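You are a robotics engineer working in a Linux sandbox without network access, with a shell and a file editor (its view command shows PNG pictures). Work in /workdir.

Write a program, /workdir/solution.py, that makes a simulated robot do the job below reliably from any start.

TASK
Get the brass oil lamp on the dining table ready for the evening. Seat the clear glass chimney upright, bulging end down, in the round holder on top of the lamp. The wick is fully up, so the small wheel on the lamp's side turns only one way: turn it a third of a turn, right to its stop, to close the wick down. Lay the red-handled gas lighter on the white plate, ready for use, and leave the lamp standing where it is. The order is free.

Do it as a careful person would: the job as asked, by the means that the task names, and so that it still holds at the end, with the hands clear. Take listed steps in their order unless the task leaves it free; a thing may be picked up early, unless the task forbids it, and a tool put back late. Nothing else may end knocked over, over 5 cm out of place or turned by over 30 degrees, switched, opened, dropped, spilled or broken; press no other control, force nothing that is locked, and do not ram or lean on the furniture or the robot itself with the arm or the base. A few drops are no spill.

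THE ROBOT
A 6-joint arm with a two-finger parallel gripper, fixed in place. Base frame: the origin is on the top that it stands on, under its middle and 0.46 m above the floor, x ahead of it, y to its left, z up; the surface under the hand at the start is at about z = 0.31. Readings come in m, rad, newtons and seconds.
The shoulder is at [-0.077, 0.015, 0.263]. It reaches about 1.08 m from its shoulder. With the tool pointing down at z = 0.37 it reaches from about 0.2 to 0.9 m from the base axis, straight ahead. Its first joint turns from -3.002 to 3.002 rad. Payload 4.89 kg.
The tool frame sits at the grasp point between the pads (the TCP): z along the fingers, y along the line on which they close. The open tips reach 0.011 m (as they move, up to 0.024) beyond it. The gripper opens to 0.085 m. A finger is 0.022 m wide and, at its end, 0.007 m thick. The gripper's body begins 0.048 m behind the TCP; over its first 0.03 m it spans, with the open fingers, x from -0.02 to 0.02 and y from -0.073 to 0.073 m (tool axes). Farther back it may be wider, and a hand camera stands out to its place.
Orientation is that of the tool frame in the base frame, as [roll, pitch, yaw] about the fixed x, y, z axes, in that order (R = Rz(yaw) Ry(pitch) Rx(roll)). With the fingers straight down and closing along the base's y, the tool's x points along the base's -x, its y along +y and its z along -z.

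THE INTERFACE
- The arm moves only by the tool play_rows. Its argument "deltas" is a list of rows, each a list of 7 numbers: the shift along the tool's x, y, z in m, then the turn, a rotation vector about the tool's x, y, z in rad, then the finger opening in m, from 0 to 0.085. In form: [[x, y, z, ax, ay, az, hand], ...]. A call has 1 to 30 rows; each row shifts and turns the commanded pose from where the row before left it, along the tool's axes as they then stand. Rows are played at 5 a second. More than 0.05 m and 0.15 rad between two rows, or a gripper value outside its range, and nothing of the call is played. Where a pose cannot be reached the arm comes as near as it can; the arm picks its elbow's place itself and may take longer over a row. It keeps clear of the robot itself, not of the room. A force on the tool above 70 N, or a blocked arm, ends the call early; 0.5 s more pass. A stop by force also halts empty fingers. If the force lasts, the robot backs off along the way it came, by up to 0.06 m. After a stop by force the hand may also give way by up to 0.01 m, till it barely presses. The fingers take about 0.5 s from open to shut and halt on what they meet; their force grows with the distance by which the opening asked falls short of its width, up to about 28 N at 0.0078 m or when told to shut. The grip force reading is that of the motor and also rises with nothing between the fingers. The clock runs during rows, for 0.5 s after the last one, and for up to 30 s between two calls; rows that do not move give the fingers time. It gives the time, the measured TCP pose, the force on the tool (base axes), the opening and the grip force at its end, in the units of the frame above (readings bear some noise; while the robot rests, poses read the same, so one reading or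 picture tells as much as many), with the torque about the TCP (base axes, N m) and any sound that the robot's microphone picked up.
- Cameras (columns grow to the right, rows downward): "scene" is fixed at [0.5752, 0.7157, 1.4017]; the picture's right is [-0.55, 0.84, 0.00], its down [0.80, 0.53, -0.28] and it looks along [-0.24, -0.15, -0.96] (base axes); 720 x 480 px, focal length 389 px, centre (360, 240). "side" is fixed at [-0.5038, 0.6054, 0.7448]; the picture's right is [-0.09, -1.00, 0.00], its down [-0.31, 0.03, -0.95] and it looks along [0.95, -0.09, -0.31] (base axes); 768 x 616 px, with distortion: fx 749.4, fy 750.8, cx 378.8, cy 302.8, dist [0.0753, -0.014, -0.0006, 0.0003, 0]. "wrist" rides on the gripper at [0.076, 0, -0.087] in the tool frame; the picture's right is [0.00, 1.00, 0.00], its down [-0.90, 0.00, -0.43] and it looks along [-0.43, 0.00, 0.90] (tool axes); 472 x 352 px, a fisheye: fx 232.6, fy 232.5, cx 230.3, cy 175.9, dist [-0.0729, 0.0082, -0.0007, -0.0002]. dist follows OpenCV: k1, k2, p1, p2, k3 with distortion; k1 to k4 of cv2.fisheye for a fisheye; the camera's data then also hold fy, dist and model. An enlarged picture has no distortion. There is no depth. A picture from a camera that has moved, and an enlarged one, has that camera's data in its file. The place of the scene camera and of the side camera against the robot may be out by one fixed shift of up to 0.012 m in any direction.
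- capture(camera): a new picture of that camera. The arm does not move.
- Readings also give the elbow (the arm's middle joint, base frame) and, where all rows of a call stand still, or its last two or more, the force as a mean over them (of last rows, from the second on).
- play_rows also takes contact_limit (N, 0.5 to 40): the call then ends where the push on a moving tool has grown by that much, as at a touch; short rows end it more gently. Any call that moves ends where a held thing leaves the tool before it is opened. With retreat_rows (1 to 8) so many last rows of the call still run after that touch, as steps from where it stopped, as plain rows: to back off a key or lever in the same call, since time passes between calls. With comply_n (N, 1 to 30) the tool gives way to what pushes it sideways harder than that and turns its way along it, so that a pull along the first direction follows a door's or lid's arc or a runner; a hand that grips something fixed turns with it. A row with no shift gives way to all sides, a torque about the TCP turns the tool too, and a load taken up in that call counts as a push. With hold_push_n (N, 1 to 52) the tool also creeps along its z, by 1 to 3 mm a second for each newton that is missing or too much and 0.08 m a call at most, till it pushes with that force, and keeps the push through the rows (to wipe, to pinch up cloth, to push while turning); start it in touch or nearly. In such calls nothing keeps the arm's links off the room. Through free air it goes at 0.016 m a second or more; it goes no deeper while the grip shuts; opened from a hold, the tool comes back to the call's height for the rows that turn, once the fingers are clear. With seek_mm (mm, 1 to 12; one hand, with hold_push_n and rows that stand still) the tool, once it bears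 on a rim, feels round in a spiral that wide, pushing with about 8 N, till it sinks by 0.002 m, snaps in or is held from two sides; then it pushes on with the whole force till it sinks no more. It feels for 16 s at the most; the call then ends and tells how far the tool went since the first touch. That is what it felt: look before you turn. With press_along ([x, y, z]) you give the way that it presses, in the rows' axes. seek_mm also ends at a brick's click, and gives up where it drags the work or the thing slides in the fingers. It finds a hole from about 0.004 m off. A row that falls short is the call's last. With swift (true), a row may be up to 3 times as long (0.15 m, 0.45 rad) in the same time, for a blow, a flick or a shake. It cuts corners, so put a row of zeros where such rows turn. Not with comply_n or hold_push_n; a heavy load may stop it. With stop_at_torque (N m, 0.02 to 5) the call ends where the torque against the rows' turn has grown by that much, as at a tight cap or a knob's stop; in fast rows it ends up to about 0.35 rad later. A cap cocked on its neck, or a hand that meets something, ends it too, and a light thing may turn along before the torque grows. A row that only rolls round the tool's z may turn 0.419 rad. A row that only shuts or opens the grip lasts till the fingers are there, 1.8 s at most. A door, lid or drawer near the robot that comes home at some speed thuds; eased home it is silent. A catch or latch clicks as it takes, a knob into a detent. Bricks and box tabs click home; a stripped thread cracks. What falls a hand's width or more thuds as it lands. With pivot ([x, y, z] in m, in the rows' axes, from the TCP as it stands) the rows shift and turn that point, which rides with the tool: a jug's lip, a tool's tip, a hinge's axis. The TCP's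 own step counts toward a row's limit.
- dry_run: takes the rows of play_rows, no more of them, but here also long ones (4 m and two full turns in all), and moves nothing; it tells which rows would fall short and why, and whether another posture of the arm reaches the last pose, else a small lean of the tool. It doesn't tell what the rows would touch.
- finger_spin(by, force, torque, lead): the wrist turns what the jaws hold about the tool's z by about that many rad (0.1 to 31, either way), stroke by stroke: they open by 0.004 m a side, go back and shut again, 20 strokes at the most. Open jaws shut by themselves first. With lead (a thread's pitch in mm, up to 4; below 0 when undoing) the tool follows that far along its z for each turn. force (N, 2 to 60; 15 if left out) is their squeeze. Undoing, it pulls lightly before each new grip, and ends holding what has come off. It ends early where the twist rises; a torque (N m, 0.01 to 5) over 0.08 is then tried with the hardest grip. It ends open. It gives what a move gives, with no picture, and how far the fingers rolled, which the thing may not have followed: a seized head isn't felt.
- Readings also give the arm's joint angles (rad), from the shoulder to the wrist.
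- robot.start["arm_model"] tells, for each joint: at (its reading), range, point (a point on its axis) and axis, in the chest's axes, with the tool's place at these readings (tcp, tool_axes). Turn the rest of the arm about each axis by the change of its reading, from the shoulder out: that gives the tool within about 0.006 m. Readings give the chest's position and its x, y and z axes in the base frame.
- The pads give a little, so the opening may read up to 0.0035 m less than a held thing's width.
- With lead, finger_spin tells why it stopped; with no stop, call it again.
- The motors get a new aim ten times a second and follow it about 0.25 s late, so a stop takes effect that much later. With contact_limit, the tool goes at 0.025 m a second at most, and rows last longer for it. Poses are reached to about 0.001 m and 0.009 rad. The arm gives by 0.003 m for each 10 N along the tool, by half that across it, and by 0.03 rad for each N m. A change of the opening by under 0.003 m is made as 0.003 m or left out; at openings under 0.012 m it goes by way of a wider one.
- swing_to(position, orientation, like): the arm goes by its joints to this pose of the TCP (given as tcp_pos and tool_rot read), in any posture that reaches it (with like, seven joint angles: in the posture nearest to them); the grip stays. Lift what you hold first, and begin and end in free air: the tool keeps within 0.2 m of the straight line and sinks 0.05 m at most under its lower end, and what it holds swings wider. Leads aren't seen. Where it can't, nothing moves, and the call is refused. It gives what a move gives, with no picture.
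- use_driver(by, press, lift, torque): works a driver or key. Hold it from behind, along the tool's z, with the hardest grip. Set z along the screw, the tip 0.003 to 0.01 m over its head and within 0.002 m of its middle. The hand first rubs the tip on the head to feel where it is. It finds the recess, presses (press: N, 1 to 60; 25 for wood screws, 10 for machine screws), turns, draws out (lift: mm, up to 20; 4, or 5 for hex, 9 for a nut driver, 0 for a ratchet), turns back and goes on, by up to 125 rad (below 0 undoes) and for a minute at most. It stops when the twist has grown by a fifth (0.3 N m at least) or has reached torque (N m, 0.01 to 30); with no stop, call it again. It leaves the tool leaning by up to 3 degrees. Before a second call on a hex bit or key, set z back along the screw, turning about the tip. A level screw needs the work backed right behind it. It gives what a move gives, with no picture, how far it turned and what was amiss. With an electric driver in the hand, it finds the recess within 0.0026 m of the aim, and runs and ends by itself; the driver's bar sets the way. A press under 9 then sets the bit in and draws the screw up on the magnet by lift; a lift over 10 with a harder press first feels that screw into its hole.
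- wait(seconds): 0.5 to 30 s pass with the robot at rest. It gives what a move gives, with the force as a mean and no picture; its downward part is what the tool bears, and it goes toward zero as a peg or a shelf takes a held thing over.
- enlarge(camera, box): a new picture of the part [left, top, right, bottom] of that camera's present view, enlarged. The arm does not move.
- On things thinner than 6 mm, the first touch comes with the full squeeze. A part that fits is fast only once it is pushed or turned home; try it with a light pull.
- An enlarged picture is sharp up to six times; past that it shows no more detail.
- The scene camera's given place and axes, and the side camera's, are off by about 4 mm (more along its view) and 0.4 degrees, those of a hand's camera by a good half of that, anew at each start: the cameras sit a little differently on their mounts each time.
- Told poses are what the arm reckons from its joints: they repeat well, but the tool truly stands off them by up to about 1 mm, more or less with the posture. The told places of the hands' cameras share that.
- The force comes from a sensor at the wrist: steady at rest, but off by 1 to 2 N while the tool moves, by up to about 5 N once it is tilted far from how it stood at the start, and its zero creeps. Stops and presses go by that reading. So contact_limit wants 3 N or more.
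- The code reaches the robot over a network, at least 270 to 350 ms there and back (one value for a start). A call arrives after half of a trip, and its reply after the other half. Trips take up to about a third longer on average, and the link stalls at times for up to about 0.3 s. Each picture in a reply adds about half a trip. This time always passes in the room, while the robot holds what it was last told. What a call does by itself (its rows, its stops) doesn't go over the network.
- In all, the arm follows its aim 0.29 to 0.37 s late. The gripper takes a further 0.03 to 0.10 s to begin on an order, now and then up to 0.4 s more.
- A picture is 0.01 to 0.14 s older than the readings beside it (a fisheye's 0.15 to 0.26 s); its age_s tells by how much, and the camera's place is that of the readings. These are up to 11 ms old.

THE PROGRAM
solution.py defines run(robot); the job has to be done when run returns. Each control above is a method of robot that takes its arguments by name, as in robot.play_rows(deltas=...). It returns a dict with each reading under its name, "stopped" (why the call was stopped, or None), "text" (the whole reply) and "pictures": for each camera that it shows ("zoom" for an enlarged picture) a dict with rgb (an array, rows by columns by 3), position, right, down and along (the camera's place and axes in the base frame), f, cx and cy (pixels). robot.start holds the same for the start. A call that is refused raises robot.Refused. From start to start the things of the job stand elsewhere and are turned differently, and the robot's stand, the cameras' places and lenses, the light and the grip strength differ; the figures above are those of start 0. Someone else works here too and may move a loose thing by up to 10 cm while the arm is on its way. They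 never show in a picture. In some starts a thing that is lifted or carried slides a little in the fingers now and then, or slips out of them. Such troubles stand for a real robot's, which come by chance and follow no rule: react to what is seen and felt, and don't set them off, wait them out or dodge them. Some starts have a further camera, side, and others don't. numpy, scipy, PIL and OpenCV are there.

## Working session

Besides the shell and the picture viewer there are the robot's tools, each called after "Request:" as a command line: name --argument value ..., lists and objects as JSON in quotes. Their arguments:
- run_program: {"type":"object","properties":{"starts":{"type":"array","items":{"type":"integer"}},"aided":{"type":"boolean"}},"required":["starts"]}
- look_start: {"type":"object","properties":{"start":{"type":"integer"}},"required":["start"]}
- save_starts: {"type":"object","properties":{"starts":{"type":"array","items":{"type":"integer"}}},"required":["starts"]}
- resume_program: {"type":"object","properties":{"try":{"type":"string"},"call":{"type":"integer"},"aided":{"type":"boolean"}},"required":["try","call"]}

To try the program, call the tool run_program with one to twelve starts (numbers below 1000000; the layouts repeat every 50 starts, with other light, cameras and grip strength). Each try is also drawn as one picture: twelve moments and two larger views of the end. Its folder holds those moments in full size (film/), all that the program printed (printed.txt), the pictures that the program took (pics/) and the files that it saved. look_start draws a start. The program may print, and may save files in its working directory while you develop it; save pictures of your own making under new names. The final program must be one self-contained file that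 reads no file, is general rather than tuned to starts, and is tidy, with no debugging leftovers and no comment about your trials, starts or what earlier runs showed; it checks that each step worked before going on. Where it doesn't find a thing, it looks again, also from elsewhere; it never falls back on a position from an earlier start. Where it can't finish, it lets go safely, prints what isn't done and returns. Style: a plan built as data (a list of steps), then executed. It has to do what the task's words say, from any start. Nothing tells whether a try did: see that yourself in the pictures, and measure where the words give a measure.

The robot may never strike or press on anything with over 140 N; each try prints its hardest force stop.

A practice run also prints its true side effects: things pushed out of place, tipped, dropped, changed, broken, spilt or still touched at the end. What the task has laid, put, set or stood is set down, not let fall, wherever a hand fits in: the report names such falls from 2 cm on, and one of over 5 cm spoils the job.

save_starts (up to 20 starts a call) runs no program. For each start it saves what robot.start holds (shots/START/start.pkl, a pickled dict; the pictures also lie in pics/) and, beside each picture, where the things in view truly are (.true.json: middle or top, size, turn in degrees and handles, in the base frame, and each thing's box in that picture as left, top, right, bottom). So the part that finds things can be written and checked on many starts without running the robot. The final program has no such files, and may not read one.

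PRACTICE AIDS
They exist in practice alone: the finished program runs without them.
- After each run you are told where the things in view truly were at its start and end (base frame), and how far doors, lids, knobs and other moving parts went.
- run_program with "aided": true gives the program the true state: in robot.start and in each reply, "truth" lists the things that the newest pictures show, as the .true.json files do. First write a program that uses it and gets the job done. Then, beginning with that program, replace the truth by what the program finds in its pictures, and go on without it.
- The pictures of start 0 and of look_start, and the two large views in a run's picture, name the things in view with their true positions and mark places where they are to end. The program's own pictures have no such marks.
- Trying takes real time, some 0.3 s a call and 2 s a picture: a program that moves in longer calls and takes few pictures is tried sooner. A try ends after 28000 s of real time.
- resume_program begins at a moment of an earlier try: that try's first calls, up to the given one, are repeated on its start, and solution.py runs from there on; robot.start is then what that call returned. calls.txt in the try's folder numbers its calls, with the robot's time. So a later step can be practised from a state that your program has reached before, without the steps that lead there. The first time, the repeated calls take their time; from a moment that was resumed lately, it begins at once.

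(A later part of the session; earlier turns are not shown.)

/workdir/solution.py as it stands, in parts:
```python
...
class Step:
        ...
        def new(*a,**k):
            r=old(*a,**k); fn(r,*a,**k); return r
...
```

Request:
run_program --starts '[33031,36036,39041,86]' --aided true

```text
start 33031: the program ran to its end; ended at 139 s after 79 calls; force stops 0; side effects: none; picture: runs/028_start33031/film.png
truly, at the start (base frame, m): lamp chimney middle [0.666, 0.722, 0.4], turned -134.0 degrees; oil lamp gallery top [0.298, 0.679, 0.404], turned -86.0 degrees; wick wheel middle [0.303, 0.617, 0.408], turned to 120.0 degrees (shut 0.0, open 120.0); gas lighter middle [0.258, 0.768, 0.324], turned 0.0 degrees; side plate middle [0.046, 0.468, 0.322], turned 17.0 degrees
truly, at the end (base frame, m): lamp chimney middle [0.666, 0.722, 0.4], turned -134.0 degrees; oil lamp gallery top [0.299, 0.68, 0.404], turned -86.0 degrees; wick wheel middle [0.303, 0.617, 0.408], turned to -0.0 degrees (shut 0.0, open 120.0); gas lighter middle [0.258, 0.768, 0.324], turned 0.0 degrees; side plate middle [0.046, 0.468, 0.322], turned 17.0 degrees; oil lamp middle [0.299, 0.68, 0.363], turned -86.0 degrees
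truly, parts that move: wick wheel turns from 0 (shut) to 120 (open) degrees: 120 at the start, -0 to 120 on the way, -0 at the end; lighter trigger slides from 0 (shut) to 6 (open) mm: -0 at the start, -0 to -0 on the way, -0 at the end
The lamp is ready.

start 36036: the program ran to its end; ended at 114 s after 65 calls; force stops 0; side effects: none; picture: runs/028_start36036/film.png
truly, at the start (base frame, m): lamp chimney middle [0.671, 0.742, 0.4], turned 122.0 degrees; oil lamp gallery top [0.256, 0.518, 0.404], turned -157.0 degrees; wick wheel middle [0.199, 0.494, 0.408], turned to 120.0 degrees (shut 0.0, open 120.0); gas lighter middle [0.315, 0.707, 0.324], turned 46.0 degrees; side plate middle [0.022, 0.532, 0.322], turned -63.0 degrees
truly, at the end (base frame, m): lamp chimney middle [0.671, 0.742, 0.4], turned 122.0 degrees; oil lamp gallery top [0.256, 0.516, 0.404], turned -158.0 degrees; wick wheel middle [0.198, 0.493, 0.408], turned to 0.0 degrees (shut 0.0, open 120.0); gas lighter middle [0.315, 0.707, 0.324], turned 46.0 degrees; side plate middle [0.022, 0.532, 0.322], turned -63.0 degrees; oil lamp middle [0.256, 0.516, 0.363], turned -158.0 degrees; lighter trigger middle [0.286, 0.677, 0.343], slid to -0.0 (shut 0.0, open 0.006)
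truly, parts that move: wick wheel turns from 0 (shut) to 120 (open) degrees: 120 at the start, -0 to 120 on the way, 0 at the end; lighter trigger slides from 0 (shut) to 6 (open) mm: -0 at the start, -0 to -0 on the way, -0 at the end
The lamp is ready.

start 39041: the program ran to its end; ended at 106 s after 53 calls; force stops 0; side effects: none; picture: runs/028_start39041/film.png
truly, at the start (base frame, m): lamp chimney middle [0.531, 0.738, 0.4], turned 118.0 degrees; oil lamp gallery top [0.436, 0.563, 0.404], turned -87.0 degrees; wick wheel middle [0.439, 0.501, 0.408], turned to 120.0 degrees (shut 0.0, open 120.0); gas lighter middle [0.194, 0.688, 0.324], turned 147.0 degrees; side plate middle [0.109, 0.455, 0.322], turned 89.0 degrees; lighter trigger middle [0.229, 0.665, 0.343], slid to -0.0 (shut 0.0, open 0.006)
truly, at the end (base frame, m): lamp chimney middle [0.531, 0.738, 0.4], turned 118.0 degrees; oil lamp gallery top [0.437, 0.564, 0.404], turned -88.0 degrees; wick wheel middle [0.439, 0.502, 0.408], turned to -0.0 degrees (shut 0.0, open 120.0); gas lighter middle [0.194, 0.688, 0.324], turned 147.0 degrees; side plate middle [0.109, 0.455, 0.322], turned 89.0 degrees; oil lamp middle [0.437, 0.564, 0.363], turned -88.0 degrees
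truly, parts that move: wick wheel turns from 0 (shut) to 120 (open) degrees: 120 at the start, -0 to 120 on the way, -0 at the end; lighter trigger slides from 0 (shut) to 6 (open) mm: -0 at the start, -0 to -0 on the way, -0 at the end
The lamp is ready.

start 86: the program ran to its end; ended at 102 s after 53 calls; force stops 0; side effects: none; picture: runs/028_start86/film.png
truly, at the start (base frame, m): lamp chimney middle [0.671, 0.742, 0.4], turned 122.0 degrees; oil lamp gallery top [0.256, 0.518, 0.404], turned -157.0 degrees; wick wheel middle [0.199, 0.494, 0.408], turned to 120.0 degrees (shut 0.0, open 120.0); gas lighter middle [0.315, 0.707, 0.324], turned 46.0 degrees; side plate middle [0.022, 0.532, 0.322], turned -63.0 degrees; oil lamp middle [0.256, 0.518, 0.363], turned -157.0 degrees
truly, at the end (base frame, m): lamp chimney middle [0.671, 0.742, 0.4], turned 122.0 degrees; oil lamp gallery top [0.255, 0.516, 0.404], turned -158.0 degrees; wick wheel middle [0.197, 0.493, 0.408], turned to -0.0 degrees (shut 0.0, open 120.0); gas lighter middle [0.315, 0.707, 0.324], turned 46.0 degrees; side plate middle [0.022, 0.532, 0.322], turned -63.0 degrees; oil lamp middle [0.255, 0.516, 0.363], turned -158.0 degrees; lighter trigger middle [0.286, 0.677, 0.343], slid to -0.0 (shut 0.0, open 0.006)
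truly, parts that move: wick wheel turns from 0 (shut) to 120 (open) degrees: 120 at the start, -0 to 120 on the way, -0 at the end; lighter trigger slides from 0 (shut) to 6 (open) mm: -0 at the start, -0 to -0 on the way, -0 at the end
The lamp is ready.
```

```bash
cd /workdir && for d in runs/028_*; do echo -n "$d "; grep -h torque $d/log.txt | awk '{print $4, $6, $8}' | paste - - | awk '{printf "%.3f(w%s,t%s) ", $4-$1, $2, $3} END {print ""}'; done; cat src/[a-g]_*.py > solution.py; cp solution.py final_candidate_3.txt; grep -c -E "development|pickle|truth" solution.py
```

```text
runs/028_start33031 0.014(w0,t108.5) 0.060(w92,t-0.0) 0.054(w133,t-0.0) 0.120(w144,t-0.0) 
runs/028_start36036 0.032(w0,t108.2) 0.070(w92,t-0.0) 0.059(w133,t-0.0) 
runs/028_start39041 0.018(w0,t108.3) 0.105(w92,t-0.0) 
runs/028_start86 0.008(w0,t107.8) 0.186(w92,t-0.0) 
0
```

Request:
run_program --starts '[44047,45048,46081,47086,48060,49064,50067,51053,52074,53077,54094,55071]'

```text
start 44047: the program ran to its end; ended at 224 s after 107 calls; force stops 0; side effects: none; picture: runs/029_start44047/film.png
truly, at the start (base frame, m): lamp chimney middle [0.753, 0.432, 0.4], turned 96.0 degrees; oil lamp gallery top [0.542, 0.54, 0.404], turned -50.0 degrees; wick wheel middle [0.582, 0.492, 0.408], turned to 120.0 degrees (shut 0.0, open 120.0); gas lighter middle [0.425, 0.82, 0.324], turned 0.0 degrees; side plate middle [0.223, 0.47, 0.322], turned 114.0 degrees
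truly, at the end (base frame, m): lamp chimney middle [0.542, 0.541, 0.495], turned 113.0 degrees; oil lamp gallery top [0.542, 0.54, 0.404], turned -50.0 degrees; wick wheel middle [0.582, 0.493, 0.408], turned to 0.0 degrees (shut 0.0, open 120.0); gas lighter middle [0.236, 0.447, 0.342], turned -60.0 degrees; side plate middle [0.223, 0.47, 0.322], turned 114.0 degrees; lighter trigger middle [0.217, 0.482, 0.363], slid to -0.0 (shut 0.0, open 0.006); oil lamp middle [0.542, 0.54, 0.363], turned -50.0 degrees
truly, parts that move: wick wheel turns from 0 (shut) to 120 (open) degrees: 120 at the start, -0 to 120 on the way, 0 at the end; lighter trigger slides from 0 (shut) to 6 (open) mm: -0 at the start, -0 to -0 on the way, -0 at the end
The lamp is ready.

start 45048: the program ran to its end; ended at 218 s after 103 calls; force stops 0; side effects: none; picture: runs/029_start45048/film.png
truly, at the start (base frame, m): lamp chimney middle [0.718, 0.635, 0.4], turned -103.0 degrees; oil lamp gallery top [0.468, 0.624, 0.404], turned -48.0 degrees; wick wheel middle [0.51, 0.577, 0.408], turned to 120.0 degrees (shut 0.0, open 120.0); gas lighter middle [0.425, 0.82, 0.324], turned 0.0 degrees; side plate middle [0.068, 0.636, 0.322], turned -69.0 degrees
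truly, at the end (base frame, m): lamp chimney middle [0.471, 0.623, 0.495], turned -90.0 degrees; oil lamp gallery top [0.47, 0.622, 0.404], turned -49.0 degrees; wick wheel middle [0.511, 0.575, 0.408], turned to 0.0 degrees (shut 0.0, open 120.0); gas lighter middle [0.088, 0.62, 0.342], turned -40.0 degrees; side plate middle [0.068, 0.636, 0.322], turned -69.0 degrees; lighter trigger middle [0.058, 0.645, 0.363], slid to -0.0 (shut 0.0, open 0.006)
truly, parts that move: wick wheel turns from 0 (shut) to 120 (open) degrees: 120 at the start, -0 to 120 on the way, 0 at the end; lighter trigger slides from 0 (shut) to 6 (open) mm: -0 at the start, -0 to -0 on the way, -0 at the end
The lamp is ready.

start 46081: the program ran to its end; ended at 198 s after 99 calls; force stops 0; side effects: none; picture: runs/029_start46081/film.png
truly, at the start (base frame, m): lamp chimney middle [0.666, 0.722, 0.4], turned -134.0 degrees; oil lamp gallery top [0.298, 0.679, 0.404], turned -86.0 degrees; wick wheel middle [0.303, 0.617, 0.408], turned to 120.0 degrees (shut 0.0, open 120.0); gas lighter middle [0.258, 0.768, 0.324], turned 0.0 degrees; side plate middle [0.046, 0.468, 0.322], turned 17.0 degrees
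truly, at the end (base frame, m): lamp chimney middle [0.297, 0.68, 0.495], turned -113.0 degrees; oil lamp gallery top [0.297, 0.679, 0.404], turned -86.0 degrees; wick wheel middle [0.302, 0.617, 0.408], turned to 0.0 degrees (shut 0.0, open 120.0); gas lighter middle [0.071, 0.467, 0.342], turned 0.0 degrees; side plate middle [0.046, 0.468, 0.322], turned 17.0 degrees; lighter trigger middle [0.031, 0.467, 0.363], slid to -0.0 (shut 0.0, open 0.006); oil lamp middle [0.297, 0.679, 0.363], turned -86.0 degrees
truly, parts that move: wick wheel turns from 0 (shut) to 120 (open) degrees: 120 at the start, -0 to 120 on the way, 0 at the end; lighter trigger slides from 0 (shut) to 6 (open) mm: -0 at the start, -0 to -0 on the way, -0 at the end
The lamp is ready.

start 47086: the program ran to its end; ended at 263 s after 121 calls; force stops 0; side effects: none; picture: runs/029_start47086/film.png
truly, at the start (base frame, m): lamp chimney middle [0.671, 0.742, 0.4], turned 122.0 degrees; oil lamp gallery top [0.256, 0.518, 0.404], turned -157.0 degrees; wick wheel middle [0.199, 0.494, 0.408], turned to 120.0 degrees (shut 0.0, open 120.0); gas lighter middle [0.315, 0.707, 0.324], turned 46.0 degrees; side plate middle [0.022, 0.532, 0.322], turned -63.0 degrees; oil lamp middle [0.256, 0.518, 0.363], turned -157.0 degrees
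truly, at the end (base frame, m): lamp chimney middle [0.257, 0.516, 0.495], turned 172.0 degrees; oil lamp gallery top [0.257, 0.517, 0.404], turned -158.0 degrees; wick wheel middle [0.199, 0.494, 0.408], turned to 0.0 degrees (shut 0.0, open 120.0); gas lighter middle [0.034, 0.554, 0.342], turned 59.0 degrees; side plate middle [0.022, 0.532, 0.322], turned -63.0 degrees; lighter trigger middle [0.014, 0.519, 0.363], slid to -0.0 (shut 0.0, open 0.006); oil lamp middle [0.257, 0.517, 0.363], turned -158.0 degrees
truly, parts that move: wick wheel turns from 0 (shut) to 120 (open) degrees: 120 at the start, -0 to 120 on the way, 0 at the end; lighter trigger slides from 0 (shut) to 6 (open) mm: -0 at the start, -0 to -0 on the way, -0 at the end
Trouble in 'seat the chimney in the holder': the chimney has slid too far down in the fingers
The lamp is ready.

start 48060: the program ran to its end; ended at 268 s after 127 calls; force stops 0; side effects: none; picture: runs/029_start48060/film.png
truly, at the start (base frame, m): lamp chimney middle [0.548, 0.542, 0.4], turned 20.0 degrees; oil lamp gallery top [0.488, 0.66, 0.404], turned -104.0 degrees; wick wheel middle [0.473, 0.599, 0.408], turned to 120.0 degrees (shut 0.0, open 120.0); gas lighter middle [0.299, 0.647, 0.324], turned 128.0 degrees; side plate middle [0.056, 0.57, 0.322], turned -157.0 degrees; lighter trigger middle [0.324, 0.614, 0.343], slid to -0.0 (shut 0.0, open 0.006)
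truly, at the end (base frame, m): lamp chimney middle [0.489, 0.662, 0.495], turned 48.0 degrees; oil lamp gallery top [0.489, 0.661, 0.404], turned -105.0 degrees; wick wheel middle [0.472, 0.601, 0.408], turned to 0.0 degrees (shut 0.0, open 120.0); gas lighter middle [0.035, 0.581, 0.342], turned 150.0 degrees; side plate middle [0.056, 0.57, 0.322], turned -157.0 degrees; lighter trigger middle [0.07, 0.562, 0.363], slid to -0.0 (shut 0.0, open 0.006)
truly, parts that move: wick wheel turns from 0 (shut) to 120 (open) degrees: 120 at the start, -0 to 120 on the way, 0 at the end; lighter trigger slides from 0 (shut) to 6 (open) mm: -0 at the start, -0 to -0 on the way, -0 at the end
Trouble in 'seat the chimney in the holder': the chimney has slid too far down in the fingers
The lamp is ready.

start 49064: the program ran to its end; ended at 211 s after 103 calls; force stops 0; side effects: none; picture: runs/029_start49064/film.png
truly, at the start (base frame, m): lamp chimney middle [0.73, 0.635, 0.4], turned -60.0 degrees; oil lamp gallery top [0.466, 0.71, 0.404], turned -147.0 degrees; wick wheel middle [0.414, 0.676, 0.408], turned to 120.0 degrees (shut 0.0, open 120.0); gas lighter middle [0.179, 0.788, 0.324], turned 179.0 degrees; side plate middle [0.088, 0.547, 0.322], turned 109.0 degrees
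truly, at the end (base frame, m): lamp chimney middle [0.467, 0.709, 0.495], turned -43.0 degrees; oil lamp gallery top [0.467, 0.709, 0.404], turned -148.0 degrees; wick wheel middle [0.415, 0.676, 0.408], turned to 0.0 degrees (shut 0.0, open 120.0); gas lighter middle [0.064, 0.545, 0.342], turned -179.0 degrees; side plate middle [0.088, 0.547, 0.322], turned 109.0 degrees; lighter trigger middle [0.104, 0.546, 0.363], slid to -0.0 (shut 0.0, open 0.006)
truly, parts that move: wick wheel turns from 0 (shut) to 120 (open) degrees: 120 at the start, -0 to 120 on the way, 0 at the end; lighter trigger slides from 0 (shut) to 6 (open) mm: -0 at the start, -0 to -0 on the way, -0 at the end
The lamp is ready.

start 50067: the program ran to its end; ended at 268 s after 132 calls; force stops 0; side effects: none; picture: runs/029_start50067/film.png
truly, at the start (base frame, m): lamp chimney middle [0.539, 0.543, 0.4], turned 17.0 degrees; oil lamp gallery top [0.381, 0.604, 0.404], turned -32.0 degrees; wick wheel middle [0.434, 0.571, 0.408], turned to 120.0 degrees (shut 0.0, open 120.0); gas lighter middle [0.434, 0.788, 0.324], turned 3.0 degrees; side plate middle [0.144, 0.605, 0.322], turned -84.0 degrees; oil lamp middle [0.381, 0.604, 0.363], turned -32.0 degrees
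truly, at the end (base frame, m): lamp chimney middle [0.383, 0.602, 0.495], turned 44.0 degrees; oil lamp gallery top [0.383, 0.602, 0.404], turned -32.0 degrees; wick wheel middle [0.436, 0.569, 0.408], turned to 0.0 degrees (shut 0.0, open 120.0); gas lighter middle [0.159, 0.584, 0.342], turned -50.0 degrees; side plate middle [0.144, 0.605, 0.322], turned -84.0 degrees; lighter trigger middle [0.134, 0.615, 0.363], slid to -0.0 (shut 0.0, open 0.006)
truly, parts that move: wick wheel turns from 0 (shut) to 120 (open) degrees: 120 at the start, -0 to 120 on the way, 0 at the end; lighter trigger slides from 0 (shut) to 6 (open) mm: -0 at the start, -0 to -0 on the way, -0 at the end
Trouble in 'seat the chimney in the holder': the chimney has slid too far down in the fingers
The lamp is ready.

start 51053: the program ran to its end; ended at 204 s after 100 calls; force stops 0; side effects: none; picture: runs/029_start51053/film.png
truly, at the start (base frame, m): lamp chimney middle [0.595, 0.498, 0.4], turned -123.0 degrees; oil lamp gallery top [0.409, 0.421, 0.404], turned -123.0 degrees; wick wheel middle [0.376, 0.368, 0.408], turned to 120.0 degrees (shut 0.0, open 120.0); gas lighter middle [0.375, 0.82, 0.324], turned 0.0 degrees; side plate middle [0.12, 0.522, 0.322], turned 77.0 degrees; oil lamp middle [0.409, 0.421, 0.363], turned -123.0 degrees
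truly, at the end (base frame, m): lamp chimney middle [0.411, 0.422, 0.495], turned -82.0 degrees; oil lamp gallery top [0.41, 0.42, 0.404], turned -123.0 degrees; wick wheel middle [0.376, 0.368, 0.408], turned to 0.0 degrees (shut 0.0, open 120.0); gas lighter middle [0.131, 0.5, 0.342], turned -60.0 degrees; side plate middle [0.12, 0.522, 0.322], turned 77.0 degrees; lighter trigger middle [0.111, 0.535, 0.363], slid to -0.0 (shut 0.0, open 0.006); oil lamp middle [0.41, 0.42, 0.363], turned -123.0 degrees
truly, parts that move: wick wheel turns from 0 (shut) to 120 (open) degrees: 120 at the start, -0 to 120 on the way, 0 at the end; lighter trigger slides from 0 (shut) to 6 (open) mm: -0 at the start, -0 to -0 on the way, -0 at the end
The lamp is ready.

start 52074: the program ran to its end; ended at 222 s after 106 calls; force stops 0; side effects: none; picture: runs/029_start52074/film.png
truly, at the start (base frame, m): lamp chimney middle [0.744, 0.656, 0.4], turned -8.0 degrees; oil lamp gallery top [0.317, 0.556, 0.404], turned -137.0 degrees; wick wheel middle [0.271, 0.514, 0.408], turned to 120.0 degrees (shut 0.0, open 120.0); gas lighter middle [0.56, 0.762, 0.324], turned 1.0 degrees; side plate middle [0.078, 0.638, 0.322], turned 29.0 degrees; oil lamp middle [0.317, 0.556, 0.363], turned -137.0 degrees
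truly, at the end (base frame, m): lamp chimney middle [0.318, 0.555, 0.495], turned 18.0 degrees; oil lamp gallery top [0.317, 0.554, 0.404], turned -138.0 degrees; wick wheel middle [0.271, 0.513, 0.408], turned to 0.0 degrees (shut 0.0, open 120.0); gas lighter middle [0.086, 0.613, 0.342], turned -70.0 degrees; side plate middle [0.078, 0.638, 0.322], turned 29.0 degrees; lighter trigger middle [0.072, 0.65, 0.363], slid to -0.0 (shut 0.0, open 0.006); oil lamp middle [0.317, 0.554, 0.363], turned -138.0 degrees
truly, parts that move: wick wheel turns from 0 (shut) to 120 (open) degrees: 120 at the start, -0 to 120 on the way, 0 at the end; lighter trigger slides from 0 (shut) to 6 (open) mm: -0 at the start, -0 to -0 on the way, -0 at the end
The lamp is ready.

start 53077: the program ran to its end; ended at 266 s after 130 calls; force stops 0; side effects: none; picture: runs/029_start53077/film.png
truly, at the start (base frame, m): lamp chimney middle [0.54, -0.16, 0.4], turned 64.0 degrees; oil lamp gallery top [0.839, -0.033, 0.404], turned -167.0 degrees; wick wheel middle [0.778, -0.046, 0.408], turned to 120.0 degrees (shut 0.0, open 120.0); gas lighter middle [0.876, -0.214, 0.324], turned -132.0 degrees; side plate middle [0.914, 0.247, 0.322], turned -66.0 degrees
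truly, at the end (base frame, m): lamp chimney middle [0.838, -0.033, 0.495], turned 90.0 degrees; oil lamp gallery top [0.838, -0.032, 0.404], turned -167.0 degrees; wick wheel middle [0.777, -0.046, 0.408], turned to 0.0 degrees (shut 0.0, open 120.0); gas lighter middle [0.909, 0.223, 0.342], turned -100.0 degrees; side plate middle [0.914, 0.247, 0.322], turned -66.0 degrees
truly, parts that move: wick wheel turns from 0 (shut) to 120 (open) degrees: 120 at the start, -0 to 120 on the way, 0 at the end; lighter trigger slides from 0 (shut) to 6 (open) mm: -0 at the start, -0 to -0 on the way, -0 at the end
Trouble in 'lay the lighter on the plate': the arm was stopped: stopped in row 5: the held thing left the tool; the commanded pose is now the measured one
The lamp is ready.

start 54094: the program ran to its end; ended at 229 s after 115 calls; force stops 0; side effects: none; picture: runs/029_start54094/film.png
truly, at the start (base frame, m): lamp chimney middle [0.568, 0.277, 0.4], turned 124.0 degrees; oil lamp gallery top [0.504, 0.463, 0.404], turned -129.0 degrees; wick wheel middle [0.465, 0.414, 0.408], turned to 120.0 degrees (shut 0.0, open 120.0); gas lighter middle [0.761, 0.447, 0.324], turned -94.0 degrees; side plate middle [0.435, 0.783, 0.322], turned 96.0 degrees
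truly, at the end (base frame, m): lamp chimney middle [0.505, 0.463, 0.495], turned 147.0 degrees; oil lamp gallery top [0.505, 0.462, 0.404], turned -129.0 degrees; wick wheel middle [0.466, 0.414, 0.408], turned to 0.0 degrees (shut 0.0, open 120.0); gas lighter middle [0.442, 0.758, 0.342], turned -71.0 degrees; side plate middle [0.435, 0.783, 0.322], turned 96.0 degrees; oil lamp middle [0.505, 0.462, 0.363], turned -129.0 degrees
truly, parts that move: wick wheel turns from 0 (shut) to 120 (open) degrees: 120 at the start, -0 to 120 on the way, 0 at the end; lighter trigger slides from 0 (shut) to 6 (open) mm: -0 at the start, -0 to -0 on the way, -0 at the end
The lamp is ready.

start 55071: the program ran to its end; ended at 209 s after 102 calls; force stops 0; side effects: none; picture: runs/029_start55071/film.png
truly, at the start (base frame, m): lamp chimney middle [0.196, -0.863, 0.4], turned 148.0 degrees; oil lamp gallery top [0.378, -0.318, 0.404], turned 77.0 degrees; wick wheel middle [0.392, -0.258, 0.408], turned to 120.0 degrees (shut 0.0, open 120.0); gas lighter middle [0.554, -0.441, 0.324], turned 13.0 degrees; side plate middle [0.547, -0.103, 0.322], turned -8.0 degrees; oil lamp middle [0.378, -0.318, 0.363], turned 77.0 degrees
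truly, at the end (base frame, m): lamp chimney middle [0.377, -0.317, 0.495], turned 154.0 degrees; oil lamp gallery top [0.377, -0.316, 0.404], turned 76.0 degrees; wick wheel middle [0.392, -0.256, 0.408], turned to 0.0 degrees (shut 0.0, open 120.0); gas lighter middle [0.565, -0.086, 0.342], turned 40.0 degrees; side plate middle [0.547, -0.103, 0.322], turned -8.0 degrees; lighter trigger middle [0.535, -0.112, 0.363], slid to -0.0 (shut 0.0, open 0.006)
truly, parts that move: wick wheel turns from 0 (shut) to 120 (open) degrees: 120 at the start, -0 to 120 on the way, 0 at the end; lighter trigger slides from 0 (shut) to 6 (open) mm: -0 at the start, -0 to -0 on the way, -0 at the end
The lamp is ready.
```

```bash
cd /workdir && cmp solution.py final_candidate_3.txt && echo same && python3 -m py_compile solution.py && wc -l solution.py && ls -d runs/029_* && grep -nE "open\(|truth|pickle|imwrite|\.save\(" solution.py; python3 - <<'E'
import glob
from PIL import Image, ImageDraw
ds=sorted(glob.glob('/workdir/runs/029_*'))
ds=[d for d in ds if glob.glob(d+'/film.png')]
ims=[]
for d in ds:
    im=Image.open(d+'/film.png').convert('RGB')
    c=im.crop((0,600,640,im.height))
    ImageDraw.Draw(c).text((5,c.height-14),d.split('/')[-1],fill=(255,0,0))
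    ims.append(c)
w,h=ims[0].size
M=Image.new('RGB',(3*w,4*h))
for i,c in enumerate(ims): M.paste(c,((i%3)*w,(i//3)*h))
M.save('/workdir/end_029.png'); print(M.size)
E
```

```text
same
1635 solution.py
runs/029_start44047
runs/029_start45048
runs/029_start46081
runs/029_start47086
runs/029_start48060
runs/029_start49064
runs/029_start50067
runs/029_start51053
runs/029_start52074
runs/029_start53077
runs/029_start54094
runs/029_start55071
(1920, 1600)
```

View /workdir/end_029.png

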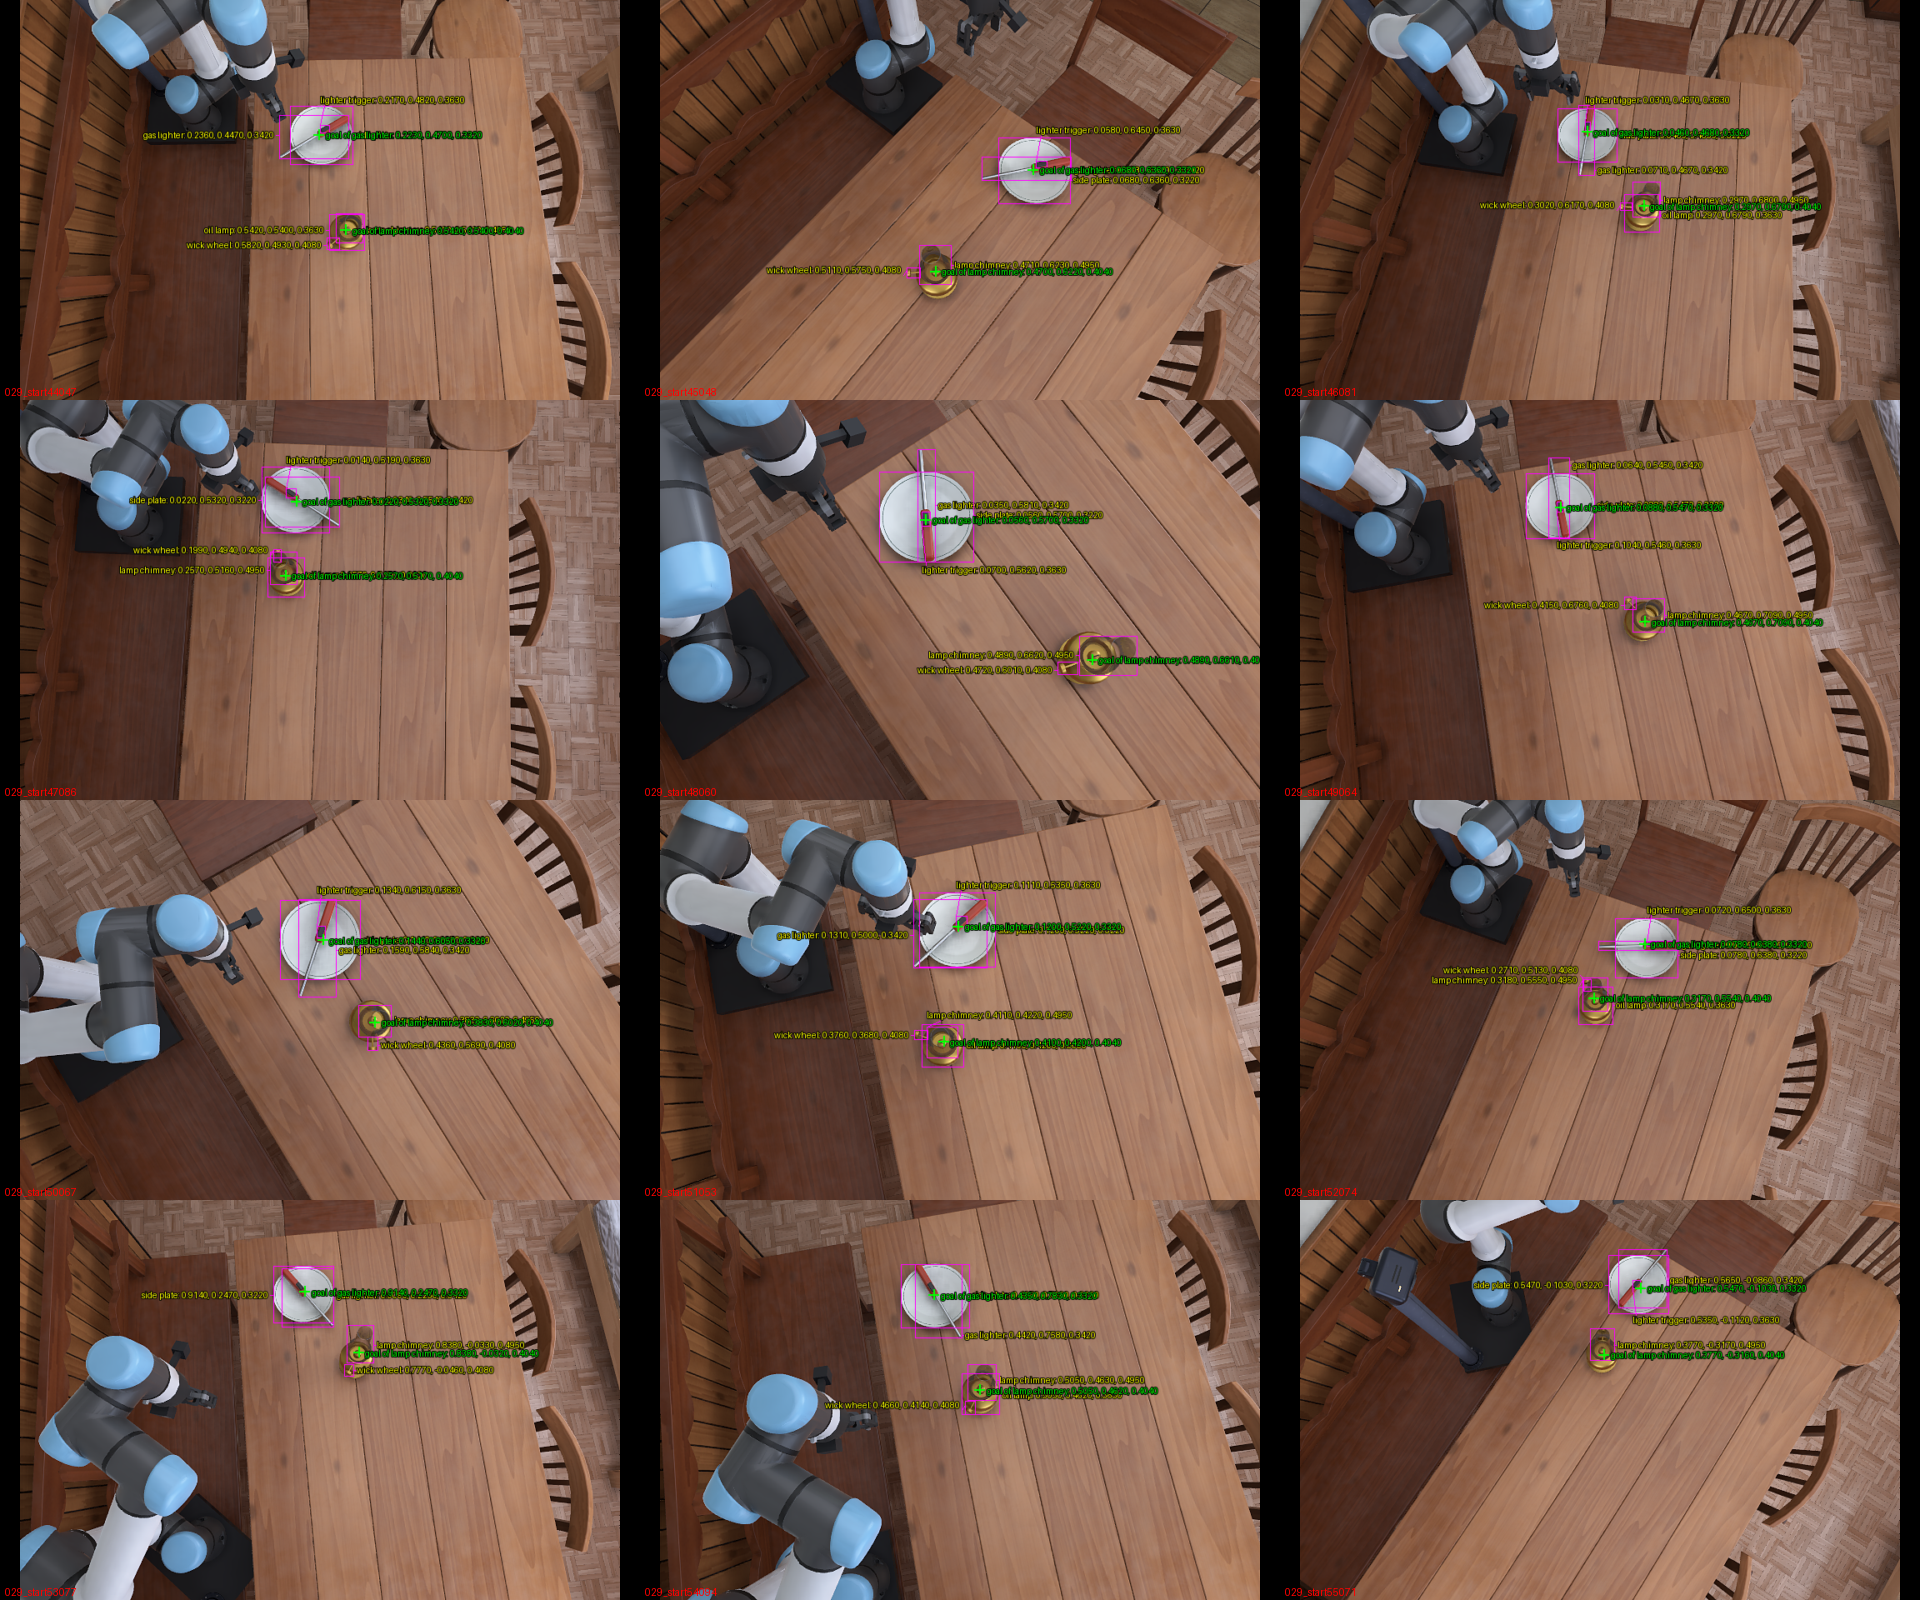

